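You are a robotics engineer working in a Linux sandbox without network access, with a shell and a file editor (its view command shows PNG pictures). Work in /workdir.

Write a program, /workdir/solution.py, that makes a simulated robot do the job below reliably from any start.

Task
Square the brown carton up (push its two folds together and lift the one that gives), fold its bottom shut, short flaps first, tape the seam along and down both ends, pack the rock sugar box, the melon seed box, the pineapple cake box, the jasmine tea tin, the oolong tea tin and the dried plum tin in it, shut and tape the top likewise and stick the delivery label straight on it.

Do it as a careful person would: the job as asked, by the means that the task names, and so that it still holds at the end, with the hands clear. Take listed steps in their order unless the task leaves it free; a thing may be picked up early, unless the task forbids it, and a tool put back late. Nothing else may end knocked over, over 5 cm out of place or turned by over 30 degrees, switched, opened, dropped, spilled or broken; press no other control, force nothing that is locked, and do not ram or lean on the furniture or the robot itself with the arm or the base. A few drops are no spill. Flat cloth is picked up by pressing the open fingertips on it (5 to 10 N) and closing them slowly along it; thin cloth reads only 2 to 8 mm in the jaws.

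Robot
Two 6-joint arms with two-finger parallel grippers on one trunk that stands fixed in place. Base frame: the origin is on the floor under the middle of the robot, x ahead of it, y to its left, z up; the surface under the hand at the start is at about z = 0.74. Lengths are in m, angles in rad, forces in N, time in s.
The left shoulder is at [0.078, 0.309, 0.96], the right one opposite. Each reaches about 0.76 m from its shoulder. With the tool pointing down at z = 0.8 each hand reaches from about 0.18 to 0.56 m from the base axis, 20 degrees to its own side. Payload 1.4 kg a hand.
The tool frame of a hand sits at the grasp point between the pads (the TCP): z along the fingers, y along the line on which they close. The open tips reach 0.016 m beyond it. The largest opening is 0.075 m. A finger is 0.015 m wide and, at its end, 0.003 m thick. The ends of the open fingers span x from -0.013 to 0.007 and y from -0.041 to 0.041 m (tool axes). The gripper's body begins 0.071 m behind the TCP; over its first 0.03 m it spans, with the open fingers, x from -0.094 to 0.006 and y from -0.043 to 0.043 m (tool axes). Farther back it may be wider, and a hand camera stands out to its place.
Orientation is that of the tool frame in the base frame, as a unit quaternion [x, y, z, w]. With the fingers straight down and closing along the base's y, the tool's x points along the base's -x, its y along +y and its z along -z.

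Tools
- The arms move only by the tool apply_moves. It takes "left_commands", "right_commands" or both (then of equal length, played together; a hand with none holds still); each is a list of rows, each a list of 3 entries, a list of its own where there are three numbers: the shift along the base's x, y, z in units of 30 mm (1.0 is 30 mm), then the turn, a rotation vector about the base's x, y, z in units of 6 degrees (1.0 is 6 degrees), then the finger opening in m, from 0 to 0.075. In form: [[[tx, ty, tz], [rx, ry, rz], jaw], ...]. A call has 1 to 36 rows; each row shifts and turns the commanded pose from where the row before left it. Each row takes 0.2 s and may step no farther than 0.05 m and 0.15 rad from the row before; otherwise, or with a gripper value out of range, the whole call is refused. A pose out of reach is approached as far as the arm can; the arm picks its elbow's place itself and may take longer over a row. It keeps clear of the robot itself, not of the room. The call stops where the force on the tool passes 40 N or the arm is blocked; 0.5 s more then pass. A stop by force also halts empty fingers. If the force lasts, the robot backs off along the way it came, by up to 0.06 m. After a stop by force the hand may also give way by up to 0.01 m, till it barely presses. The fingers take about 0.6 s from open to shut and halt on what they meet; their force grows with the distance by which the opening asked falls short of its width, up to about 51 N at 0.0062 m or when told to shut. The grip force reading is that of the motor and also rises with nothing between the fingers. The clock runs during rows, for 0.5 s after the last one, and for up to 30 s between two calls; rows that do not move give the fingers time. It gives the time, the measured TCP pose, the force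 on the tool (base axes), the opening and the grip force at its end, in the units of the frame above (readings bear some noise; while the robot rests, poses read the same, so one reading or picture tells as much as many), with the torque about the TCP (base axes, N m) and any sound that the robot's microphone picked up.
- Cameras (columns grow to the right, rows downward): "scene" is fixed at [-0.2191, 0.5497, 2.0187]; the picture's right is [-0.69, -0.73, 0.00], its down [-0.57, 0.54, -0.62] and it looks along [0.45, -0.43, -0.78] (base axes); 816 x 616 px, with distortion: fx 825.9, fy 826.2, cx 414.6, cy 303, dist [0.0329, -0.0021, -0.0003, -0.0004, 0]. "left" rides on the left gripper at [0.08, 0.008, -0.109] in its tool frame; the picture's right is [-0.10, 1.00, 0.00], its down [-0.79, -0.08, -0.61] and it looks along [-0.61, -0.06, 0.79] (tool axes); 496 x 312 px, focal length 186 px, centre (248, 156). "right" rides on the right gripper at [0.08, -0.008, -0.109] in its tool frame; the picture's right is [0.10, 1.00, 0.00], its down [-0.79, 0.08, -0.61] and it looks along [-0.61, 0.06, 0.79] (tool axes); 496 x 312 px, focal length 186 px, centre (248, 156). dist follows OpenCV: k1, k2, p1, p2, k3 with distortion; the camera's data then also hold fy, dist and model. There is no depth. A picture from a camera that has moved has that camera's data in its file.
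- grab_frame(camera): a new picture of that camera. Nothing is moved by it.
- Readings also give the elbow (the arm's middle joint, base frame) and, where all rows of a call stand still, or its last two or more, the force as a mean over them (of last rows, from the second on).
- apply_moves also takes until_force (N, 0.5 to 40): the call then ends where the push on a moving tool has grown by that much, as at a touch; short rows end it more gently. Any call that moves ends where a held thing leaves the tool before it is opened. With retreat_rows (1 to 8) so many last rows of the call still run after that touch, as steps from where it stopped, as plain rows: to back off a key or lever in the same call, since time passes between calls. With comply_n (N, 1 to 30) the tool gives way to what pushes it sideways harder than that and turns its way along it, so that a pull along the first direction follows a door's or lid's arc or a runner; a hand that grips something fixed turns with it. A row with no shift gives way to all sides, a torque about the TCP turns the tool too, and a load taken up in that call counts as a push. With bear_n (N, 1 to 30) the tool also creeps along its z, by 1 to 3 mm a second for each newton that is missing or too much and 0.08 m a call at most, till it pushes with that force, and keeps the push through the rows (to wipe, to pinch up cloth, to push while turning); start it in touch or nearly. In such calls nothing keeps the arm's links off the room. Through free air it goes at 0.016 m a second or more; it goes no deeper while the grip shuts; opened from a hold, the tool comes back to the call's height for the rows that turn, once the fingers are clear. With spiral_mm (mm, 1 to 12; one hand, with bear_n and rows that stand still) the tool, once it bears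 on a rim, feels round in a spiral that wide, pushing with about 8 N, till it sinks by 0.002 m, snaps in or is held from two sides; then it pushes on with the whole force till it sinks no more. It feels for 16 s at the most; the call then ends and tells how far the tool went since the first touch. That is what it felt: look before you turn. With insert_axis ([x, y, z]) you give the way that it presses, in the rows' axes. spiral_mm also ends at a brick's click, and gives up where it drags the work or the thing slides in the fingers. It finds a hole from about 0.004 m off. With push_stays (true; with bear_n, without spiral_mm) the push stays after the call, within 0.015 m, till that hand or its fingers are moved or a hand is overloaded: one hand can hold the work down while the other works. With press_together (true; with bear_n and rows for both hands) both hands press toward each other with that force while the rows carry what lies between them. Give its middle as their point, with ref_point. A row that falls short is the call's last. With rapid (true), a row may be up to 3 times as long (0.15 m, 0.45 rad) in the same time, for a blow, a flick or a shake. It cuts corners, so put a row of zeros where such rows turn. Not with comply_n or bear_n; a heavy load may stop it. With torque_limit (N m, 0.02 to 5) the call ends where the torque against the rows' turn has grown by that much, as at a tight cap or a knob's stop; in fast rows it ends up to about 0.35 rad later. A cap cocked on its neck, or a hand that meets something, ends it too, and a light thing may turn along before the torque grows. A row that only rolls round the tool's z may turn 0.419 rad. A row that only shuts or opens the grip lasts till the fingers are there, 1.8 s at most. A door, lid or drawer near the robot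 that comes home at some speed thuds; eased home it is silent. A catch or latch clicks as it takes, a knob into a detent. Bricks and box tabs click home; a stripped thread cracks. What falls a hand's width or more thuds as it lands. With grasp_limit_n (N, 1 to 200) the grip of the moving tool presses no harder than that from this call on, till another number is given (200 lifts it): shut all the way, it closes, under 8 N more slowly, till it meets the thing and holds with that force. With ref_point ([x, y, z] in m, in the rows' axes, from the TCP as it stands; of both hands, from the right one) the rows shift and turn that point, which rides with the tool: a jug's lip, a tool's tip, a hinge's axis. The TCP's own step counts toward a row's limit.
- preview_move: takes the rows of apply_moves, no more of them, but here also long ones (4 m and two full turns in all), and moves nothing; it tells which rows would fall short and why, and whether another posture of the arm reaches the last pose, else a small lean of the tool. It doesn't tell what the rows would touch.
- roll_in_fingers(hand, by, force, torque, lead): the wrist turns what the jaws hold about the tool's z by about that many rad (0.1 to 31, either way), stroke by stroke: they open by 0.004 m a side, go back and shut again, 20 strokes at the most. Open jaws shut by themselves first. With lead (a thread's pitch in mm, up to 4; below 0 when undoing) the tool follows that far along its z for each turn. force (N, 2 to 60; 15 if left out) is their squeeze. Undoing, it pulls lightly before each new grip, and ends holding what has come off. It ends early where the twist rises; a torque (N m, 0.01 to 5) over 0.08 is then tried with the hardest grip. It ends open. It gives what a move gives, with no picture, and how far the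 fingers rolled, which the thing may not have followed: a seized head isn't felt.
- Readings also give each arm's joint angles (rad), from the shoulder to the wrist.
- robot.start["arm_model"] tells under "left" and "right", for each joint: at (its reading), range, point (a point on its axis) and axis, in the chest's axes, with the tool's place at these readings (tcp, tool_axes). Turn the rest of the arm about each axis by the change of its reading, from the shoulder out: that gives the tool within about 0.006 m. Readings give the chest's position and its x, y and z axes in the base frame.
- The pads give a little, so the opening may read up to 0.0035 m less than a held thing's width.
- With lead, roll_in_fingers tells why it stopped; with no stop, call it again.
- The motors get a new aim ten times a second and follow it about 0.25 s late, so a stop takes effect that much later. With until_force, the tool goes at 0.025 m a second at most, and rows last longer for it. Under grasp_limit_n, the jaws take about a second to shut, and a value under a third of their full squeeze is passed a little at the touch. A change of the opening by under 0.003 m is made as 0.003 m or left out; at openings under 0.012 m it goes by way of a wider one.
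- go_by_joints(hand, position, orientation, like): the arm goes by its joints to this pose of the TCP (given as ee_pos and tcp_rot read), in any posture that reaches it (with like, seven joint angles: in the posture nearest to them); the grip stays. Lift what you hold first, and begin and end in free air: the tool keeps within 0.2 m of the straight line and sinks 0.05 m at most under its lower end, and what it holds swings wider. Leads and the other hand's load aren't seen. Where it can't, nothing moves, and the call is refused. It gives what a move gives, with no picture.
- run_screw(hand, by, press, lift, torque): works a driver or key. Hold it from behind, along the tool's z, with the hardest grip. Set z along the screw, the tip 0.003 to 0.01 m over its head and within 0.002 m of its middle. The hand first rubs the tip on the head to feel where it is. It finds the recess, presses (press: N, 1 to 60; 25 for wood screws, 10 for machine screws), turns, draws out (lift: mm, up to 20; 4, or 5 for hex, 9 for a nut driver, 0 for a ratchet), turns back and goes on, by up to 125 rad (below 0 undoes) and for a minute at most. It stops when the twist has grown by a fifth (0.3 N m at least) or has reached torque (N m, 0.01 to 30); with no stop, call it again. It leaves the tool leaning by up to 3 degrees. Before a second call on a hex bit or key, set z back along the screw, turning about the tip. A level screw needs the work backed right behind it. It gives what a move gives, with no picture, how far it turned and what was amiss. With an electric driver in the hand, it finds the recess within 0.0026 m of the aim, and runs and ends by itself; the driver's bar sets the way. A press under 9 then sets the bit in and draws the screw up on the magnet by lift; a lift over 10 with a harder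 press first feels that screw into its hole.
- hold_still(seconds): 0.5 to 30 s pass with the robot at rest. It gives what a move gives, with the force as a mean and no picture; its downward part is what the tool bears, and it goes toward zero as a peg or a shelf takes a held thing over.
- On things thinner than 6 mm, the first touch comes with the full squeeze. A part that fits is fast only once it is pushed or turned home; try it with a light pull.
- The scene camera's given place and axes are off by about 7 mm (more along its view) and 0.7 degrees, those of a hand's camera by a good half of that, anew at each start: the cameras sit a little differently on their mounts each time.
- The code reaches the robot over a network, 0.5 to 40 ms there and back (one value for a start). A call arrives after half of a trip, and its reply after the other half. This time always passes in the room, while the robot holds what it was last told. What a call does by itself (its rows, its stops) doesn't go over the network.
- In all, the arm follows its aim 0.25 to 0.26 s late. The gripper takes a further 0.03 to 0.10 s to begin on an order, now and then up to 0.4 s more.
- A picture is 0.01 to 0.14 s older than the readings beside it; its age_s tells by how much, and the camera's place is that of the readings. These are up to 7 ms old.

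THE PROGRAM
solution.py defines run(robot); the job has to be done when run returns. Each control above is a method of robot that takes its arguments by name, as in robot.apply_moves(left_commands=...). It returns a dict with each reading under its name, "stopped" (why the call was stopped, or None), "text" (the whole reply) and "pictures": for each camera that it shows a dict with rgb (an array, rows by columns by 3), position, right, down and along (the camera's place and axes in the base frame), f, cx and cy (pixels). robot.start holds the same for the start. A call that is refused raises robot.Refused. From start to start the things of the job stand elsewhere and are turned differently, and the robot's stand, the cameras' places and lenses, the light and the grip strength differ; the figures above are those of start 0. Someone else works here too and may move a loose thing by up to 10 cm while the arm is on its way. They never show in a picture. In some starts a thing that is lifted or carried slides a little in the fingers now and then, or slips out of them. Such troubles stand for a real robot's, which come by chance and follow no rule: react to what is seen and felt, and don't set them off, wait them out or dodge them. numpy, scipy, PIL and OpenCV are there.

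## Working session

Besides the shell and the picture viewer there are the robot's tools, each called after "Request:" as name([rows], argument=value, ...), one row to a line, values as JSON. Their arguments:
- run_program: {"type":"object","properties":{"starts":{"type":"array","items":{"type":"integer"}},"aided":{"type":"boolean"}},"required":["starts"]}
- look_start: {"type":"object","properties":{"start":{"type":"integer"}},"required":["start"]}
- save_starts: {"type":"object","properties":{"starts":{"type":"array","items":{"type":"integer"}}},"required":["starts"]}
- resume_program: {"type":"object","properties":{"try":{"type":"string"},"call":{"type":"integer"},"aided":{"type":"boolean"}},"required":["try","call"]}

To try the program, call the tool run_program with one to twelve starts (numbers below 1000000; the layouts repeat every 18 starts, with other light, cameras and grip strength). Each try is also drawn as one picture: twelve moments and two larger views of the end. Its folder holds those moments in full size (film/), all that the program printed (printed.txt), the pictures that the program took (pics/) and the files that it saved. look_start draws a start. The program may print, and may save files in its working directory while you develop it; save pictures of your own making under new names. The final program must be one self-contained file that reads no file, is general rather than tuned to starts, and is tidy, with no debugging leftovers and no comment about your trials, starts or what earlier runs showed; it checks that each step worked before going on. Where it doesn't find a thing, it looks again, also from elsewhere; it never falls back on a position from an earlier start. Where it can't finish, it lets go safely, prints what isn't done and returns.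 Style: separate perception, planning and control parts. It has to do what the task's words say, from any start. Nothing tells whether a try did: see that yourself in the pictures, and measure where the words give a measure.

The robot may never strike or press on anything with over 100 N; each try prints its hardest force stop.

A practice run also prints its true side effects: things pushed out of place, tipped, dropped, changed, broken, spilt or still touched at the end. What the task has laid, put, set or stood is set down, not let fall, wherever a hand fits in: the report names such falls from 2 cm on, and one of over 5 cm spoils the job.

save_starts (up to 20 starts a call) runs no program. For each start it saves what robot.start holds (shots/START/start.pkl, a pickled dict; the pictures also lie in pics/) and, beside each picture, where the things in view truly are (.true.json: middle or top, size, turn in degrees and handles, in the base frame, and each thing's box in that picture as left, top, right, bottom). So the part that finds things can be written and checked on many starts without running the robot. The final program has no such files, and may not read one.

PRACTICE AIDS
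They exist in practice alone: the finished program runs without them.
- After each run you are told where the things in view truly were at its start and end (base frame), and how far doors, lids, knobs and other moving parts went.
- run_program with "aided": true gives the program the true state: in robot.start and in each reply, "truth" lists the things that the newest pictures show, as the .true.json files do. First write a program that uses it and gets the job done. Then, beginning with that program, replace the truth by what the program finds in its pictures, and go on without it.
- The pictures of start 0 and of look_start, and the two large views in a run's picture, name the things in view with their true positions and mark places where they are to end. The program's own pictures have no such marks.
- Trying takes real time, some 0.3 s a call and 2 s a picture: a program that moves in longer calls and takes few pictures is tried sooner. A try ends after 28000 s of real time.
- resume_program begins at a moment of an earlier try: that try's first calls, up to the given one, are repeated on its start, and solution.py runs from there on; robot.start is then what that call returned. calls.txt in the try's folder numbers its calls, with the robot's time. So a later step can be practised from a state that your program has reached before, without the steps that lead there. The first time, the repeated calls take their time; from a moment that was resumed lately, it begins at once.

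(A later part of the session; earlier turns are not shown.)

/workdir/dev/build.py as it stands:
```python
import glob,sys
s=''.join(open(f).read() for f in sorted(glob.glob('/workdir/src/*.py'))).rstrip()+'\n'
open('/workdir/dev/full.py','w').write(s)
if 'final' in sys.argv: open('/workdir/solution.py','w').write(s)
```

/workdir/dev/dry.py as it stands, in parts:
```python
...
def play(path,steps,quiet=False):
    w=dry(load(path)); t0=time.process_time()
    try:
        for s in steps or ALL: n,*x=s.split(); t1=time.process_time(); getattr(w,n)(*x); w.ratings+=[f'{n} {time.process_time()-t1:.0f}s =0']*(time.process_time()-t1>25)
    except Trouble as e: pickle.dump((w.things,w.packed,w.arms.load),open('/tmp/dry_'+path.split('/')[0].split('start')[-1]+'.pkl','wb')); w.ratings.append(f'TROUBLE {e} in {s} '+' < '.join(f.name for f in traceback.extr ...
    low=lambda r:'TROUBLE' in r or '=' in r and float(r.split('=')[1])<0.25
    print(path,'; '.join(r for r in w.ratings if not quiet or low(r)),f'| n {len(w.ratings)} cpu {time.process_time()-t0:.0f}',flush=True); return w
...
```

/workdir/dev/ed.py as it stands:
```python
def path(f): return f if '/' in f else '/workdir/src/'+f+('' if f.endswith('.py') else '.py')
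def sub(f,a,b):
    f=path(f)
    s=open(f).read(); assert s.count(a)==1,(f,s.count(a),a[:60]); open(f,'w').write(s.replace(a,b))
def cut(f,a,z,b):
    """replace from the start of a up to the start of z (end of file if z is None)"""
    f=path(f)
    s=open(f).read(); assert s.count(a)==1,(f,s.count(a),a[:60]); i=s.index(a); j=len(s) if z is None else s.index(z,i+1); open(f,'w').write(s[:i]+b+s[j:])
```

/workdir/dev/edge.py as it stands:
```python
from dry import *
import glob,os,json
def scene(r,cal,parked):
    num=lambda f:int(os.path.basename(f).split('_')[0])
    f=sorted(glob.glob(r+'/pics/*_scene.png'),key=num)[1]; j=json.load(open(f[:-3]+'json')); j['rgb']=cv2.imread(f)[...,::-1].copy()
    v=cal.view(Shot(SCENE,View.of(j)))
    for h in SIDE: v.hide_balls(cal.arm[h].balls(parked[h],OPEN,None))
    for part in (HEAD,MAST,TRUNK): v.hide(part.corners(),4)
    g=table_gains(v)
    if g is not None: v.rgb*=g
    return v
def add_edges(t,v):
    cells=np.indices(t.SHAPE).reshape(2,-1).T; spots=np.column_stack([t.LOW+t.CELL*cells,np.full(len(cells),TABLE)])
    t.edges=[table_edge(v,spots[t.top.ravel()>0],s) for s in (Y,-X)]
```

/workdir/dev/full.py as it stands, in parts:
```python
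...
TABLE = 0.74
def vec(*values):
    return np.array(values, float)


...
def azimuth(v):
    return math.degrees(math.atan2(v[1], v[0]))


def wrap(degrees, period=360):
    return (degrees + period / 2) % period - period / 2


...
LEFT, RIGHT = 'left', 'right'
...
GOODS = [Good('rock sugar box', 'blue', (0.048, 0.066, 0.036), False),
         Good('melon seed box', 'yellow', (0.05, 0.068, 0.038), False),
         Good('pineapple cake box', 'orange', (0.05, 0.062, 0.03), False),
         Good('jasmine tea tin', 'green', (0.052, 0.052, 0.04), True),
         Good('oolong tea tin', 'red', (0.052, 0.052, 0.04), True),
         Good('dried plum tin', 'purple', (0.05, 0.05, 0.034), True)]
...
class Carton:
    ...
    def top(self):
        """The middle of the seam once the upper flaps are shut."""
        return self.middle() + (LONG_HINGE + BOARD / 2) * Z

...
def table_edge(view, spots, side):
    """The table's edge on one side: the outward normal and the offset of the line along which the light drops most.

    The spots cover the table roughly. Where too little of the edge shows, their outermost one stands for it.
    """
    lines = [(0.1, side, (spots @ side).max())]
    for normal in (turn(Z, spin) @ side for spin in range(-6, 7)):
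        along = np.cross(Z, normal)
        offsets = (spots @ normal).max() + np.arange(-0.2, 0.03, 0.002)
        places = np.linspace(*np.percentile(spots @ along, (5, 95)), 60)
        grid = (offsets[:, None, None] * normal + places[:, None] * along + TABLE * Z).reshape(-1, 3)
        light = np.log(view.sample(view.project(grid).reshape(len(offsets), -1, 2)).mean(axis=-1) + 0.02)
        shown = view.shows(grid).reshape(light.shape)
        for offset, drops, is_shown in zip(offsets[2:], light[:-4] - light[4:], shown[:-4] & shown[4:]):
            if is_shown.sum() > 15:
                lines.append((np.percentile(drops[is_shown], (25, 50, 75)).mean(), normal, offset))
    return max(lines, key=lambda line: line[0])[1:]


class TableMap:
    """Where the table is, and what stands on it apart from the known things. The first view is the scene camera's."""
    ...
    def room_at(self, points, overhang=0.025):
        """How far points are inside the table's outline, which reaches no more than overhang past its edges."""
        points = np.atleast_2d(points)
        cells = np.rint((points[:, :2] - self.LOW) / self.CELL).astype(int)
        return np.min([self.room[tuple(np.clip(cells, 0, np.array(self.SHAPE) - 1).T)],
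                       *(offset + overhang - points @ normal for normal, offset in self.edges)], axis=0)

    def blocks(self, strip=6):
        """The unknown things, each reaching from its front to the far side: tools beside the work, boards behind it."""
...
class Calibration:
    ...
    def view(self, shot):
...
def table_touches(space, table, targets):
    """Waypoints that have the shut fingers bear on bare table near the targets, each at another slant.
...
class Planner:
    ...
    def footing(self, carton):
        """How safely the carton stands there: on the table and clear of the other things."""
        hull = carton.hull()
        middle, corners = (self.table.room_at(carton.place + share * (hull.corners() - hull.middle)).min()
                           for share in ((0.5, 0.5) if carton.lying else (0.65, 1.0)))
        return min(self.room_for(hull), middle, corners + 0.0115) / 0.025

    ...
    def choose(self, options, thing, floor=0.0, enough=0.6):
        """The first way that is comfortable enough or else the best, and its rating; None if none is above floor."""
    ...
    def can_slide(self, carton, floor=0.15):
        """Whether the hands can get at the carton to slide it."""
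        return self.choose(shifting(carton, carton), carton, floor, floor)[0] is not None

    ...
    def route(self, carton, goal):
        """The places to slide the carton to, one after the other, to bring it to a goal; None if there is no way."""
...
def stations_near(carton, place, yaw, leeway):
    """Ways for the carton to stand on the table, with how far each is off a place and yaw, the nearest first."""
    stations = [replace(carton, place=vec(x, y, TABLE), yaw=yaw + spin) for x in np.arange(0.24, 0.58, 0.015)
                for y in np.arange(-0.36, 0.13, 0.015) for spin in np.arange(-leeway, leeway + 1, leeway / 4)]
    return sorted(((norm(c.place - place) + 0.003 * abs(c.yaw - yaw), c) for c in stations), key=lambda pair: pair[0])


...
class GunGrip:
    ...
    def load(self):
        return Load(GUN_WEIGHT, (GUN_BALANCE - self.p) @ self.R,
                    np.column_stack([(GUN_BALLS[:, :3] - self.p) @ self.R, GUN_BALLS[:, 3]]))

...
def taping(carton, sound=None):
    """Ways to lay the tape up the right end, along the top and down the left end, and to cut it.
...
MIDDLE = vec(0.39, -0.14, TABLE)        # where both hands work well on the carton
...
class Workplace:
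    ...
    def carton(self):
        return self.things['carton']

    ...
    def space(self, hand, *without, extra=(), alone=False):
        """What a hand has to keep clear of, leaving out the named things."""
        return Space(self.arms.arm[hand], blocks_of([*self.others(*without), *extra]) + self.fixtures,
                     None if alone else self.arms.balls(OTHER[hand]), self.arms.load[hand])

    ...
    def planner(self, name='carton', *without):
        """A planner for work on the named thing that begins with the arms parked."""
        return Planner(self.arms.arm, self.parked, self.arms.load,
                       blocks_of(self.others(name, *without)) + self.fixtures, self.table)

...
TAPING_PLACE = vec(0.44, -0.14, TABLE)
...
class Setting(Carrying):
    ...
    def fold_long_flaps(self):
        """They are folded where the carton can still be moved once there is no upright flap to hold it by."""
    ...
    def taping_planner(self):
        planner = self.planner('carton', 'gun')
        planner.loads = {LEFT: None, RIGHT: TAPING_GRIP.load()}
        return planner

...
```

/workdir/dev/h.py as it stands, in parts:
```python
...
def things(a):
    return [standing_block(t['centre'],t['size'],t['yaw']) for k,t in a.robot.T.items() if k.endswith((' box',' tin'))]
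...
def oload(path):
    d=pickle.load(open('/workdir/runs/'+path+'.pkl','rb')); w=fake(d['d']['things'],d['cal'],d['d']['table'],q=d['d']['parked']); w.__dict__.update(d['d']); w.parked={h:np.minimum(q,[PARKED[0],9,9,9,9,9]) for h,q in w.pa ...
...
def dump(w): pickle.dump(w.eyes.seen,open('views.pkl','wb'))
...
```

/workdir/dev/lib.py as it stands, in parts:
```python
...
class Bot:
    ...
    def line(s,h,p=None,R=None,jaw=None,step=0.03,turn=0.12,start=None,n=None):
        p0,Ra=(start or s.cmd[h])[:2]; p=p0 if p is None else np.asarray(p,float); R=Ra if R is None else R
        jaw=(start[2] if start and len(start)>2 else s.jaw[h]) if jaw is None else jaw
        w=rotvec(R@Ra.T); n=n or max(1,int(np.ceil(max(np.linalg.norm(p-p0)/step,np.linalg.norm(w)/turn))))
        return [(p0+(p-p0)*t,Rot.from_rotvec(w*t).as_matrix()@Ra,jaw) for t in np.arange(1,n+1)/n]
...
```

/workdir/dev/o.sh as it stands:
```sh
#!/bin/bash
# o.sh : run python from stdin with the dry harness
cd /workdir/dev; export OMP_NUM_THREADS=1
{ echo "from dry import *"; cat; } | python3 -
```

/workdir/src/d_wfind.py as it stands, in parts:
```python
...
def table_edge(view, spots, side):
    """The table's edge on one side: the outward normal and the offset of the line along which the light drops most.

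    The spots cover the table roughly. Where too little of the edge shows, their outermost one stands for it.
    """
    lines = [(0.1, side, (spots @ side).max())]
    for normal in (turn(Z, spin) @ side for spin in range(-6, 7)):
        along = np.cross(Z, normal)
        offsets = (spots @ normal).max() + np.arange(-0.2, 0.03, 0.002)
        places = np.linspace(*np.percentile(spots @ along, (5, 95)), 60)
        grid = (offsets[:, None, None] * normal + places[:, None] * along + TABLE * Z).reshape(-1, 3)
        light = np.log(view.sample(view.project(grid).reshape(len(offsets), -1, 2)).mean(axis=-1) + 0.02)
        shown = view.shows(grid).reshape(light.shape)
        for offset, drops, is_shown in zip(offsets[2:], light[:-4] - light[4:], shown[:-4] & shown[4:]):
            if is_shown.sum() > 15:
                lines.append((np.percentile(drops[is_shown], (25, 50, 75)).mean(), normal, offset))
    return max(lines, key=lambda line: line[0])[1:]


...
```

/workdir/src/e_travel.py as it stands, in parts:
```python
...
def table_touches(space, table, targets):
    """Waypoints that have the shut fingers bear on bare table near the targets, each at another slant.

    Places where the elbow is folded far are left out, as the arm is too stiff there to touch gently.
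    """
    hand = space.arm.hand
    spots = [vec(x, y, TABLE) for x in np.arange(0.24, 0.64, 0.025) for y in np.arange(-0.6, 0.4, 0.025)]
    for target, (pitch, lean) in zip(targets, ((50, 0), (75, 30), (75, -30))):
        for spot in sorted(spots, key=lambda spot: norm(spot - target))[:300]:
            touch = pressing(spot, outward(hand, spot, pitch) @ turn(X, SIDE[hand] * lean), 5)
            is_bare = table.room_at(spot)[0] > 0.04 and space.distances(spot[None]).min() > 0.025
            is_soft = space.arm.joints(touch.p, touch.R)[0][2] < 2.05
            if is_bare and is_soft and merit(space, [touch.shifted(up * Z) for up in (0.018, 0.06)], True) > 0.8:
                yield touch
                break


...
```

View /workdir/v/a.png

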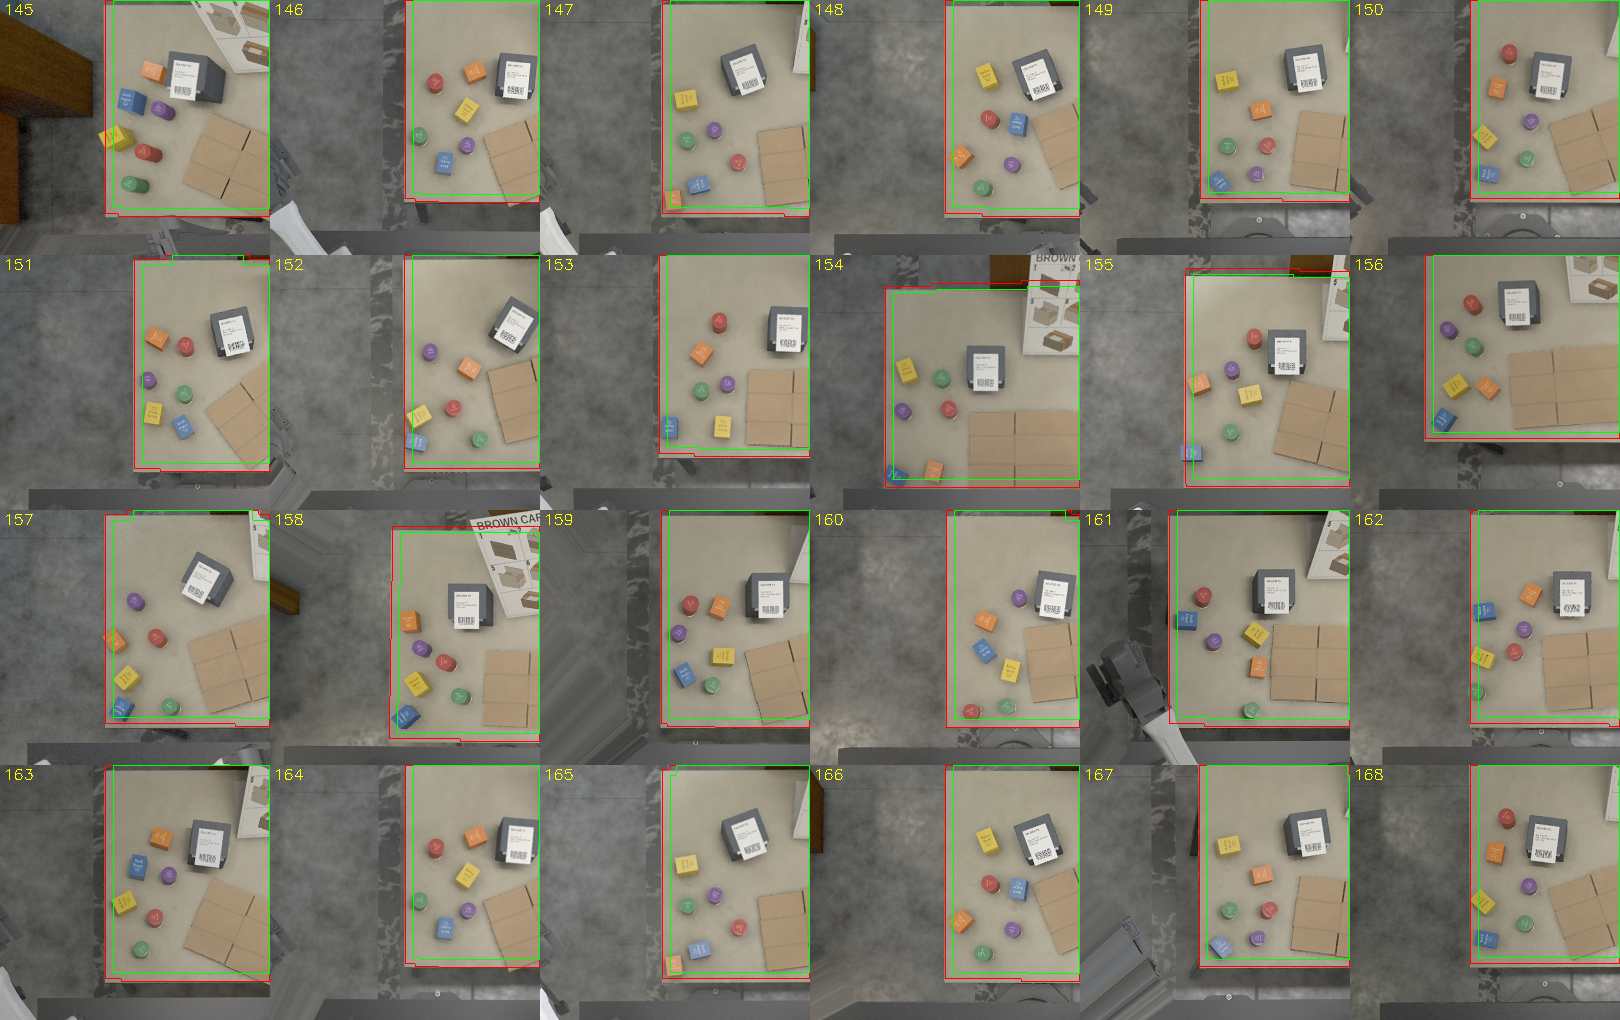

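```bash
cd /workdir/dev && python3 - <<'E'
from ed import *
sub('e_travel.py','table.room_at(spot)[0] > 0.04','table.room_at(spot, 0)[0] > 0.035')
E
cd /workdir; python3 dev/build.py
cat > dev/dryedge.py <<'E'
from edge import *
import dry as D, multiprocessing
_ol=oload
def ol(path):
    w=_ol(path); r='/workdir/runs/'+path.split('/')[0]; add_edges(w.table,scene(r,w.eyes.calibration,w.parked)); return w
D.oload=ol
def one(s): D.play(f'{138 if s<157 else 140}_start{s}/0',[],True)
if __name__=='__main__': multiprocessing.Pool(2).map(one,[int(x) for x in sys.argv[1:]],1)
E
cd dev; OMP_NUM_THREADS=1 nohup python3 dryedge.py 152 160 154 155 157 164 148 151 165 145 158 159 162 153 149 150 156 161 > /tmp/dryedge.txt 2>&1 &
cd /workdir; python3 - <<'E'
import glob,cv2,numpy as np,os
r='runs/141_start178'
calls=[int(l.split()[0]) for l in open(r+'/calls.txt') if 'grab_frame' in l]
num=lambda f:int(os.path.basename(f).split('_')[0])
fs=[f for f in sorted(glob.glob(r+'/pics/*.png'),key=num) if num(f)]
sc=[(c,f) for c,f in zip(calls,fs) if 'scene' in f]
print([c for c,f in sc])
sc=[x for x in sc if x[0]>700]
sc=sc[:40:2]
ims=[]
for c,f in sc[:20]:
    im=cv2.resize(cv2.imread(f)[100:500,130:690],(350,250),interpolation=cv2.INTER_AREA); cv2.putText(im,str(c),(3,14),0,0.5,(0,255,255)); ims.append(im)
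ims+=[ims[0]*0]*(20-len(ims))
cv2.imwrite('v/a.png',np.vstack([np.hstack(ims[i:i+5]) for i in range(0,20,5)]))
E
```

```text
[3, 68, 71, 88, 91, 106, 109, 124, 127, 146, 160, 175, 189, 197, 200, 204, 206, 219, 230, 233, 237, 239, 253, 261, 264, 268, 270, 283, 291, 294, 298, 300, 316, 328, 330, 340, 355, 357, 378, 380, 401, 403, 428, 430, 451, 453, 463, 467, 482, 526, 528, 529, 536, 540, 551, 565, 567, 580, 582, 593, 595, 598, 623, 624, 627, 643, 646, 648, 651, 668, 669, 672, 691, 692, 695, 712, 715, 733, 734, 737, 752, 755, 757, 760, 777, 780, 799, 800, 803, 809, 812, 814, 817, 819, 831, 834, 836, 839, 841, 853, 856, 858, 861, 863, 875, 878, 880, 883, 885, 897, 900, 902, 905, 907, 917, 920, 922, 926, 929, 931, 935, 938, 940, 944, 947, 949, 953, 956, 958, 962, 965, 967, 971, 974, 976]
```

View /workdir/v/a.png

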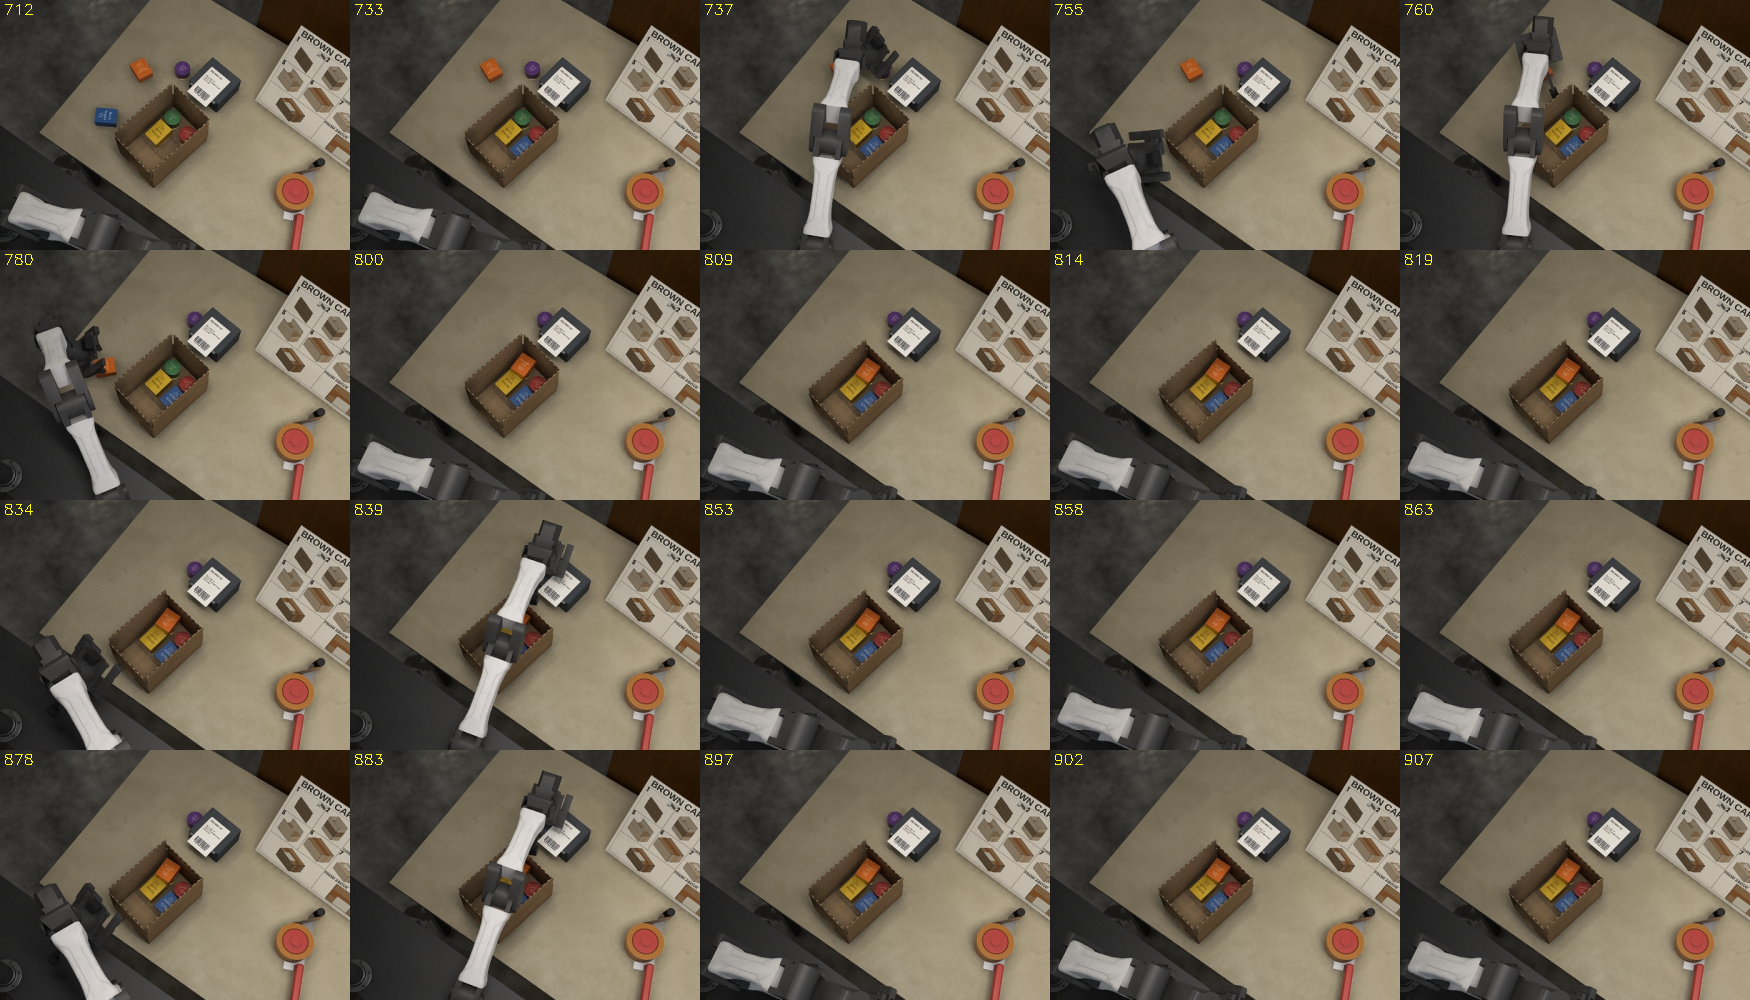

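```bash
cd /workdir; dev/o.sh <<'E'
from edge import *
import inspect as I
src=I.getsource(table_edge).replace("return max(lines, key=lambda line: line[0])[1:]","return lines")
ns=dict(full.__dict__); exec(src,ns)
for s in (73,100,86,68,145):
    r=sorted(glob.glob(f'/workdir/runs/1[2-4]*_start{s}/0.pkl'))[-1][:-6]
    d=pickle.load(open(r+'/0.pkl','rb')); t=d['d']['table']; v=scene(r,d['cal'],d['d']['parked'])
    cells=np.indices(t.SHAPE).reshape(2,-1).T; spots=np.column_stack([t.LOW+t.CELL*cells,np.full(len(cells),TABLE)])
    L=sorted(ns['table_edge'](v,spots[t.top.ravel()>0],-X),key=lambda l:-l[0])
    f=lambda l:f"{l[0]:.2f}:{(l[2]-l[1]@(-0.1*Y))/(l[1]@X)*1e3:.0f}/{wrap(azimuth(l[1]),90):.0f}"
    print(s,[f(l) for l in L[:4]],[f(l) for l in L if abs(l[1][1])<0.01][:4], v.position)
E
cat /tmp/dryedge.txt
```

```text
73 ['0.29:252/-5', '0.10:190/0', '0.05:257/-6', '0.03:255/-6'] ['0.10:190/0', '0.00:338/0', '0.00:386/0', '0.00:366/0'] [-0.075  0.004  2.124]
100 ['0.10:140/0', '0.05:254/0', '0.04:255/-1', '0.04:255/1'] ['0.10:140/0', '0.05:254/0', '0.03:256/0', '0.03:252/0'] [-0.03  -0.035  2.202]
86 ['0.10:190/0', '0.08:317/-2', '0.08:323/-4', '0.07:317/-1'] ['0.10:190/0', '0.06:314/0', '0.05:316/0', '0.03:318/0'] [-0.332  0.51   1.978]
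68 ['1.35:167/1', '1.33:172/0', '1.32:165/1', '1.30:174/0'] ['1.33:172/0', '1.30:174/0', '1.01:170/0', '0.98:176/0'] [ 0.075 -1.163  1.716]
145 ['1.07:224/0', '1.05:226/0', '0.97:223/1', '0.96:227/-1'] ['1.07:224/0', '1.05:226/0', '0.72:228/0', '0.68:222/0'] [ 0.141 -0.808  1.579]
```

```bash
cd /workdir; dev/o.sh <<'E'
from edge import *
import inspect as I
src=I.getsource(table_edge).replace("return max(lines, key=lambda line: line[0])[1:]","return max(lines, key=lambda line: line[0])")
ns=dict(full.__dict__); exec(src,ns); out=[[],[]]
for r in sorted(r[:-6] for r in glob.glob('/workdir/runs/1[2-4]*_start*/0.pkl'))[-72:]:
    d=pickle.load(open(r+'/0.pkl','rb')); t=d['d']['table']; v=scene(r,d['cal'],d['d']['parked'])
    cells=np.indices(t.SHAPE).reshape(2,-1).T; spots=np.column_stack([t.LOW+t.CELL*cells,np.full(len(cells),TABLE)])
    for o,s in zip(out,(Y,-X)): o.append((round(float(ns['table_edge'](v,spots[t.top.ravel()>0],s)[0]),2),r.split('start')[-1]))
for o in out: print(sorted(o)[:9])
E
sleep 100; cat /tmp/dryedge.txt
```

```text
[(0.5, '158'), (0.5, '82'), (0.54, '65'), (0.54, '83'), (0.56, '148'), (0.57, '157'), (0.57, '84'), (0.57, '92'), (0.58, '155')]
[(0.1, '100'), (0.1, '86'), (0.22, '154'), (0.27, '82'), (0.29, '73'), (0.45, '64'), (0.53, '155'), (0.55, '85'), (0.56, '85')]
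138_start152/0 roll carton@.40,-.14,-96=.2; move carton@.47,-.13,-46=.2 | n 36 cpu 35
```

```bash
cd /workdir/dev; python3 - <<'E'
from ed import *
sub('d_wfind.py','''    The spots cover the table roughly. Where too little of the edge shows, their outermost one stands for it.
    """
    lines = [(0.1, side, (spots @ side).max())]''','''    The spots cover the table roughly. Where no clear edge shows, their outermost one stands for it.
    """
    lines = [(0.35, side, (spots @ side).max())]''')
E
sleep 90; cat /tmp/dryedge.txt; ps aux | grep dryedge | head -5 | cut -c1-150
```

```text
138_start152/0 roll carton@.40,-.14,-96=.2; move carton@.47,-.13,-46=.2 | n 36 cpu 35
138_start154/0 tape 86s =0; stick_label 40s =0 | n 38 cpu 151
agent    26576  0.0  0.0   4320  2696 ?        S    14:35   0:00 grep dryedge
```

```bash
cd /workdir; cat /tmp/dryedge.txt; pkill -f dryedge.py; python3 dev/build.py; cd dev; cat > /tmp/one.sh <<'E'
cd /workdir/dev; for s in "$@"; do OMP_NUM_THREADS=1 timeout 100 python3 -c "
from dryedge import *
one($s)" || echo $s timeout; done
E
nohup bash /tmp/one.sh 157 164 148 151 165 145 155 158 159 162 153 149 150 156 161 > /tmp/dry2.txt 2>&1 &
cd /workdir; timeout 75 dev/o.sh <<'E'
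from dryedge import *
import faulthandler; faulthandler.dump_traceback_later(70)
w=dry(ol('140_start160/0')); t0=time.time()
c=w.carry
def cc(x): print('carry',x.hand,x.good.name,x.good.place,'->',x.result.place,x.packs,f'{time.time()-t0:.0f}',flush=True); c(x)
w.carry=cc
print({k:v.place[:2] for k,v in w.things.items()})
for s in ALL:
    getattr(w,s)(); print(s,w.carton.place,w.carton.yaw,f'{time.time()-t0:.0f}',flush=True)
E
cat /tmp/dry2.txt
```

```text
138_start152/0 roll carton@.40,-.14,-96=.2; move carton@.47,-.13,-46=.2 | n 36 cpu 35
138_start154/0 tape 86s =0; stick_label 40s =0 | n 38 cpu 151
{'carton': array([ 0.449, -0.313]), 'gun': array([ 0.477, -0.619]), 'feeder': array([ 0.624, -0.215]), 'rock sugar box': array([0.475, 0.012]), 'melon seed box': array([ 0.408, -0.074]), 'pineapple cake box': array([0.573, 0.008]), 'jasmine tea tin': array([ 0.293, -0.061]), 'oolong tea tin': array([0.274, 0.054]), 'dried plum tin': array([ 0.647, -0.102])}
carry left jasmine tea tin [ 0.293 -0.061  0.74 ] -> [0.395 0.105 0.74 ] False 0
carry left melon seed box [ 0.408 -0.074  0.74 ] -> [0.47  0.105 0.74 ] False 1
carry left oolong tea tin [0.274 0.054 0.74 ] -> [0.575 0.09  0.74 ] False 2
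carry left rock sugar box [0.475 0.012 0.74 ] -> [0.65  0.105 0.74 ] False 2
square_up [ 0.383 -0.122  0.74 ] -96.0 6
stand_up [ 0.4   -0.135  0.74 ] -88.0 8
fold_short_flaps [ 0.4   -0.135  0.74 ] -88.0 9
tape [ 0.435 -0.135  0.74 ] -41.5 12
turn_over [ 0.38  -0.135  0.74 ] -88.0 13
carry right jasmine tea tin [0.395 0.105 0.74 ] -> [ 0.483 -0.173  0.748] True 15
carry right oolong tea tin [0.575 0.09  0.74 ] -> [ 0.468 -0.247  0.748] True 15
carry left rock sugar box [0.65  0.105 0.74 ] -> [ 0.38 -0.    0.74] False 16
carry right rock sugar box [ 0.38 -0.    0.74] -> [ 0.423 -0.16   0.748] True 16
carry left melon seed box [0.47  0.105 0.74 ] -> [ 0.38 -0.    0.74] False 17
carry right melon seed box [ 0.38 -0.    0.74] -> [ 0.407 -0.234  0.748] True 17
carry right dried plum tin [ 0.647 -0.102  0.74 ] -> [ 0.483 -0.173  0.788] True 18
carry right pineapple cake box [0.573 0.008 0.74 ] -> [ 0.38 -0.    0.74] False 18
carry right pineapple cake box [ 0.38 -0.    0.74] -> [ 0.468 -0.247  0.788] True 18
pack [ 0.405 -0.195  0.74 ] -12.0 19
fold_short_flaps [ 0.39  -0.105  0.74 ] -88.0 20
140_start157/0 stick_label 25s =0 | n 38 cpu 59
Timeout (0:01:10)!
Thread 0x00007f0dd7cd7780 (most recent call first):
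  File "/workdir/dev/full.py", line 244 in arm_balls
  File "/workdir/dev/full.py", line 296 in commanded_balls
  File "/workdir/dev/full.py", line 1679 in rate
  File "/workdir/dev/full.py", line 1689 in choose
  File "/workdir/dev/full.py", line 1712 in way_to_work
  File "/workdir/dev/full.py", line 3267 in make_room
  File "/workdir/dev/full.py", line 3420 in tape
  File "<stdin>", line 10 in <module>
```

```bash
cd /workdir; timeout 110 dev/o.sh <<'E'
from dryedge import *
w=dry(ol('140_start160/0')); t0=time.time()
for s in ALL[:7]: getattr(w,s)()
w.fold_long_flaps(); c=w.carton; print(c.place,c.yaw,c.flaps,w.things['gun'],w.ratings[-5:],f'{time.time()-t0:.0f}',flush=True)
pickle.dump((w.things,w.packed),open('/tmp/s160.pkl','wb'))
P=w.taping_planner(); M=w.planner(); edges=w.table.edges
print('here',P.choose(taping(c),c,-1,0.45)[1],M.can_slide(c,0.0),P.footing(c))
n=0
for off,s in stations_near(c,TAPING_PLACE,-46,18)[:160]:
    f=P.footing(s); w.table.edges=[]; f0=P.footing(s); w.table.edges=edges
    r=P.choose(taping(s),s,0.05,0.45)[1] if f>0.05 else -9
    if r>0.1 or abs(f-f0)>0.01:
        print(f'{off:.3f}',s.place[:2],s.yaw,f'foot {f:.2f}/{f0:.2f} tape {r:.2f}',M.can_slide(s),M.route(c,s) is not None,f'{time.time()-t0:.0f}',flush=True); n+=1
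        if n>14: break
E
cat /tmp/dry2.txt
```

```text
[ 0.45 -0.24  0.74] -55.0 {'left': 81.0, 'right': 88, 'near': 46, 'far': 46} Gun(place=array([ 0.47 , -0.611,  0.74 ]), yaw=np.float64(21.713677695213576), roll=0.0, rise=0.0) ['fold right flap@.39,-.10,-88=1.0', 'fold left flap@.39,-.10,-88=.5', 'move carton@.39,-.10,-88=.5', 'fold far flap@.45,-.24,-55=.4', 'fold near flap@.45,-.24,-55=.3'] 64
here -0.7174620391282582 True 0.43873613640908915
0.038 [ 0.435 -0.15 ] -55.0 foot 0.36/0.36 tape 0.24 True True 70
0.052 [ 0.435 -0.165] -55.0 foot 0.25/0.25 tape 0.39 True True 77
140_start157/0 stick_label 25s =0 | n 38 cpu 59
140_start164/0  | n 38 cpu 29
138_start148/0 roll carton@.40,-.12,-96=.2; tape 35s =0 | n 40 cpu 59
```

```bash
cd /workdir; dev/o.sh <<'E'
for r in ('140_start160','138_start152','138_start154','138_start145'):
    shots,things,touches,T=pickle.load(open(f'/workdir/runs/{r}/cal.pkl','rb')); cal=pickle.load(open(f'/workdir/runs/{r}/0.pkl','rb'))['cal']
    shots=[replace(s,view=replace(s.view,rgb=s.view.rgb.astype(np.float32))) for s in shots]
    t0=time.time(); t=TableMap([cal.view(s) for s in shots],things.values()); print(r,t.edges,t.room_at(vec(0.4,0.12,TABLE),0),t.room_at(vec(0.4,0.12,TABLE)),len(t.blocks()),f'{time.time()-t0:.1f}')
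    w=oload(r+'/0'); w.table=t
    g=np.mean([things[x.name].place for x in GOODS],axis=0)
    print([x.p.round(2) for x in table_touches(w.space(LEFT),t,[g,MIDDLE,(g+MIDDLE)/2])])
E
timeout 150 bash /tmp/one.sh 161 156 150 149 153 162; cat /tmp/dry2.txt
```

```text
140_start160 [(array([0., 1., 0.]), np.float64(0.1460000000000003)), (array([-1.,  0.,  0.]), np.float64(-0.22199999999999986))] [0.026] [0.051] 10 0.8
[array([ 0.48, -0.07,  0.76]), array([ 0.27, -0.14,  0.76]), array([ 0.33, -0.1 ,  0.76])]
138_start152 [(array([0., 1., 0.]), np.float64(0.1540000000000003)), (array([-1.,  0.,  0.]), np.float64(-0.22599999999999984))] [0.034] [0.059] 11 0.4
[array([ 0.48, -0.04,  0.76]), array([ 0.39, -0.06,  0.76]), array([ 0.38, -0.05,  0.76])]
138_start154 [(array([0., 1., 0.]), np.float64(0.35000000000000026)), (array([-1., -0., -0.]), np.float64(-0.13))] [0.23] [0.239] 21 0.3
[array([0.5 , 0.11, 0.76]), array([0.34, 0.11, 0.76]), array([0.36, 0.1 , 0.76])]
138_start145 [(array([0., 1., 0.]), np.float64(0.25000000000000017)), (array([-1.,  0.,  0.]), np.float64(-0.22399999999999987))] [0.13] [0.143] 11 0.4
[array([0.5 , 0.11, 0.76]), array([ 0.44, -0.01,  0.76]), array([ 0.43, -0.03,  0.76])]
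140_start161/0 stick_label 27s =0 | n 38 cpu 58
138_start156/0 stick_label 30s =0 | n 38 cpu 57
140_start157/0 stick_label 25s =0 | n 38 cpu 59
140_start164/0  | n 38 cpu 29
138_start148/0 roll carton@.40,-.12,-96=.2; tape 35s =0 | n 40 cpu 59
151 timeout
140_start165/0 roll carton@.40,-.12,-96=.2; tape 34s =0 | n 39 cpu 57
```

```bash
cd /workdir; cat /tmp/dry2.txt | tail -3; pkill -f one.sh; pkill -f dryedge; cat > /tmp/prog.py <<'E'
from dryedge import *
w=dry(ol(f'{138 if S<157 else 140}_start{S}/0')); t0=time.time(); out=[]
for s in ALL[:6]:
    getattr(w,s)(); print(S,s,w.carton.place[:2],w.carton.yaw,f'{time.time()-t0:.0f}',flush=True)
print([r for r in w.ratings if '=' not in r or float(r.split('=')[1])<0.25])
E
(echo S=151; cat /tmp/prog.py) | timeout 110 dev/o.sh > /tmp/p1.txt 2>&1 &
for s in 155 145; do (echo S=$s; cat /tmp/prog.py) | timeout 55 dev/o.sh 2>&1 | tail -2; done; wait; cat /tmp/p1.txt
```

```text
138_start148/0 roll carton@.40,-.12,-96=.2; tape 35s =0 | n 40 cpu 59
151 timeout
140_start165/0 roll carton@.40,-.12,-96=.2; tape 34s =0 | n 39 cpu 57
155 pack [ 0.405 -0.195] -12.0 37
['l melon', 'move carton@.37,-.15,-93=.2', 'r jasmine>', 'r dried>', 'r melon>', 'l rock', 'r rock>', 'l pineapple', 'r pineapple>', 'l oolong', 'r oolong>']
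145 pack [ 0.405 -0.195] -12.0 18
['r jasmine>', 'r oolong>', 'l rock', 'r rock>', 'l melon', 'r melon>', 'r dried>', 'l pineapple', 'r pineapple>']
151 square_up [ 0.404 -0.108] -101.0 3
151 stand_up [ 0.399 -0.107] -101.0 4
151 fold_short_flaps [ 0.399 -0.107] -101.0 5
151 tape [ 0.42  -0.135] -46.0 10
151 turn_over [ 0.38  -0.135] -88.0 11
151 pack [ 0.405 -0.195] -12.0 16
['l rock', 'l jasmine', 'roll carton@.40,-.11,-101=.2', 'r jasmine>', 'r oolong>', 'r rock>', 'r melon>', 'r dried>', 'l pineapple', 'r pineapple>']
```

```bash
cd /workdir && pkill -f dryedge; awk 'length>120' src/*.py; python3 dev/build.py final && cp solution.py dev/final_d.py && python3 -c "import solution; print(solution.run)" && diff dev/final_c.py solution.py | grep -c '^[<>]'
```

```text
<function run at 0x7fc1662ecc20>
36
```

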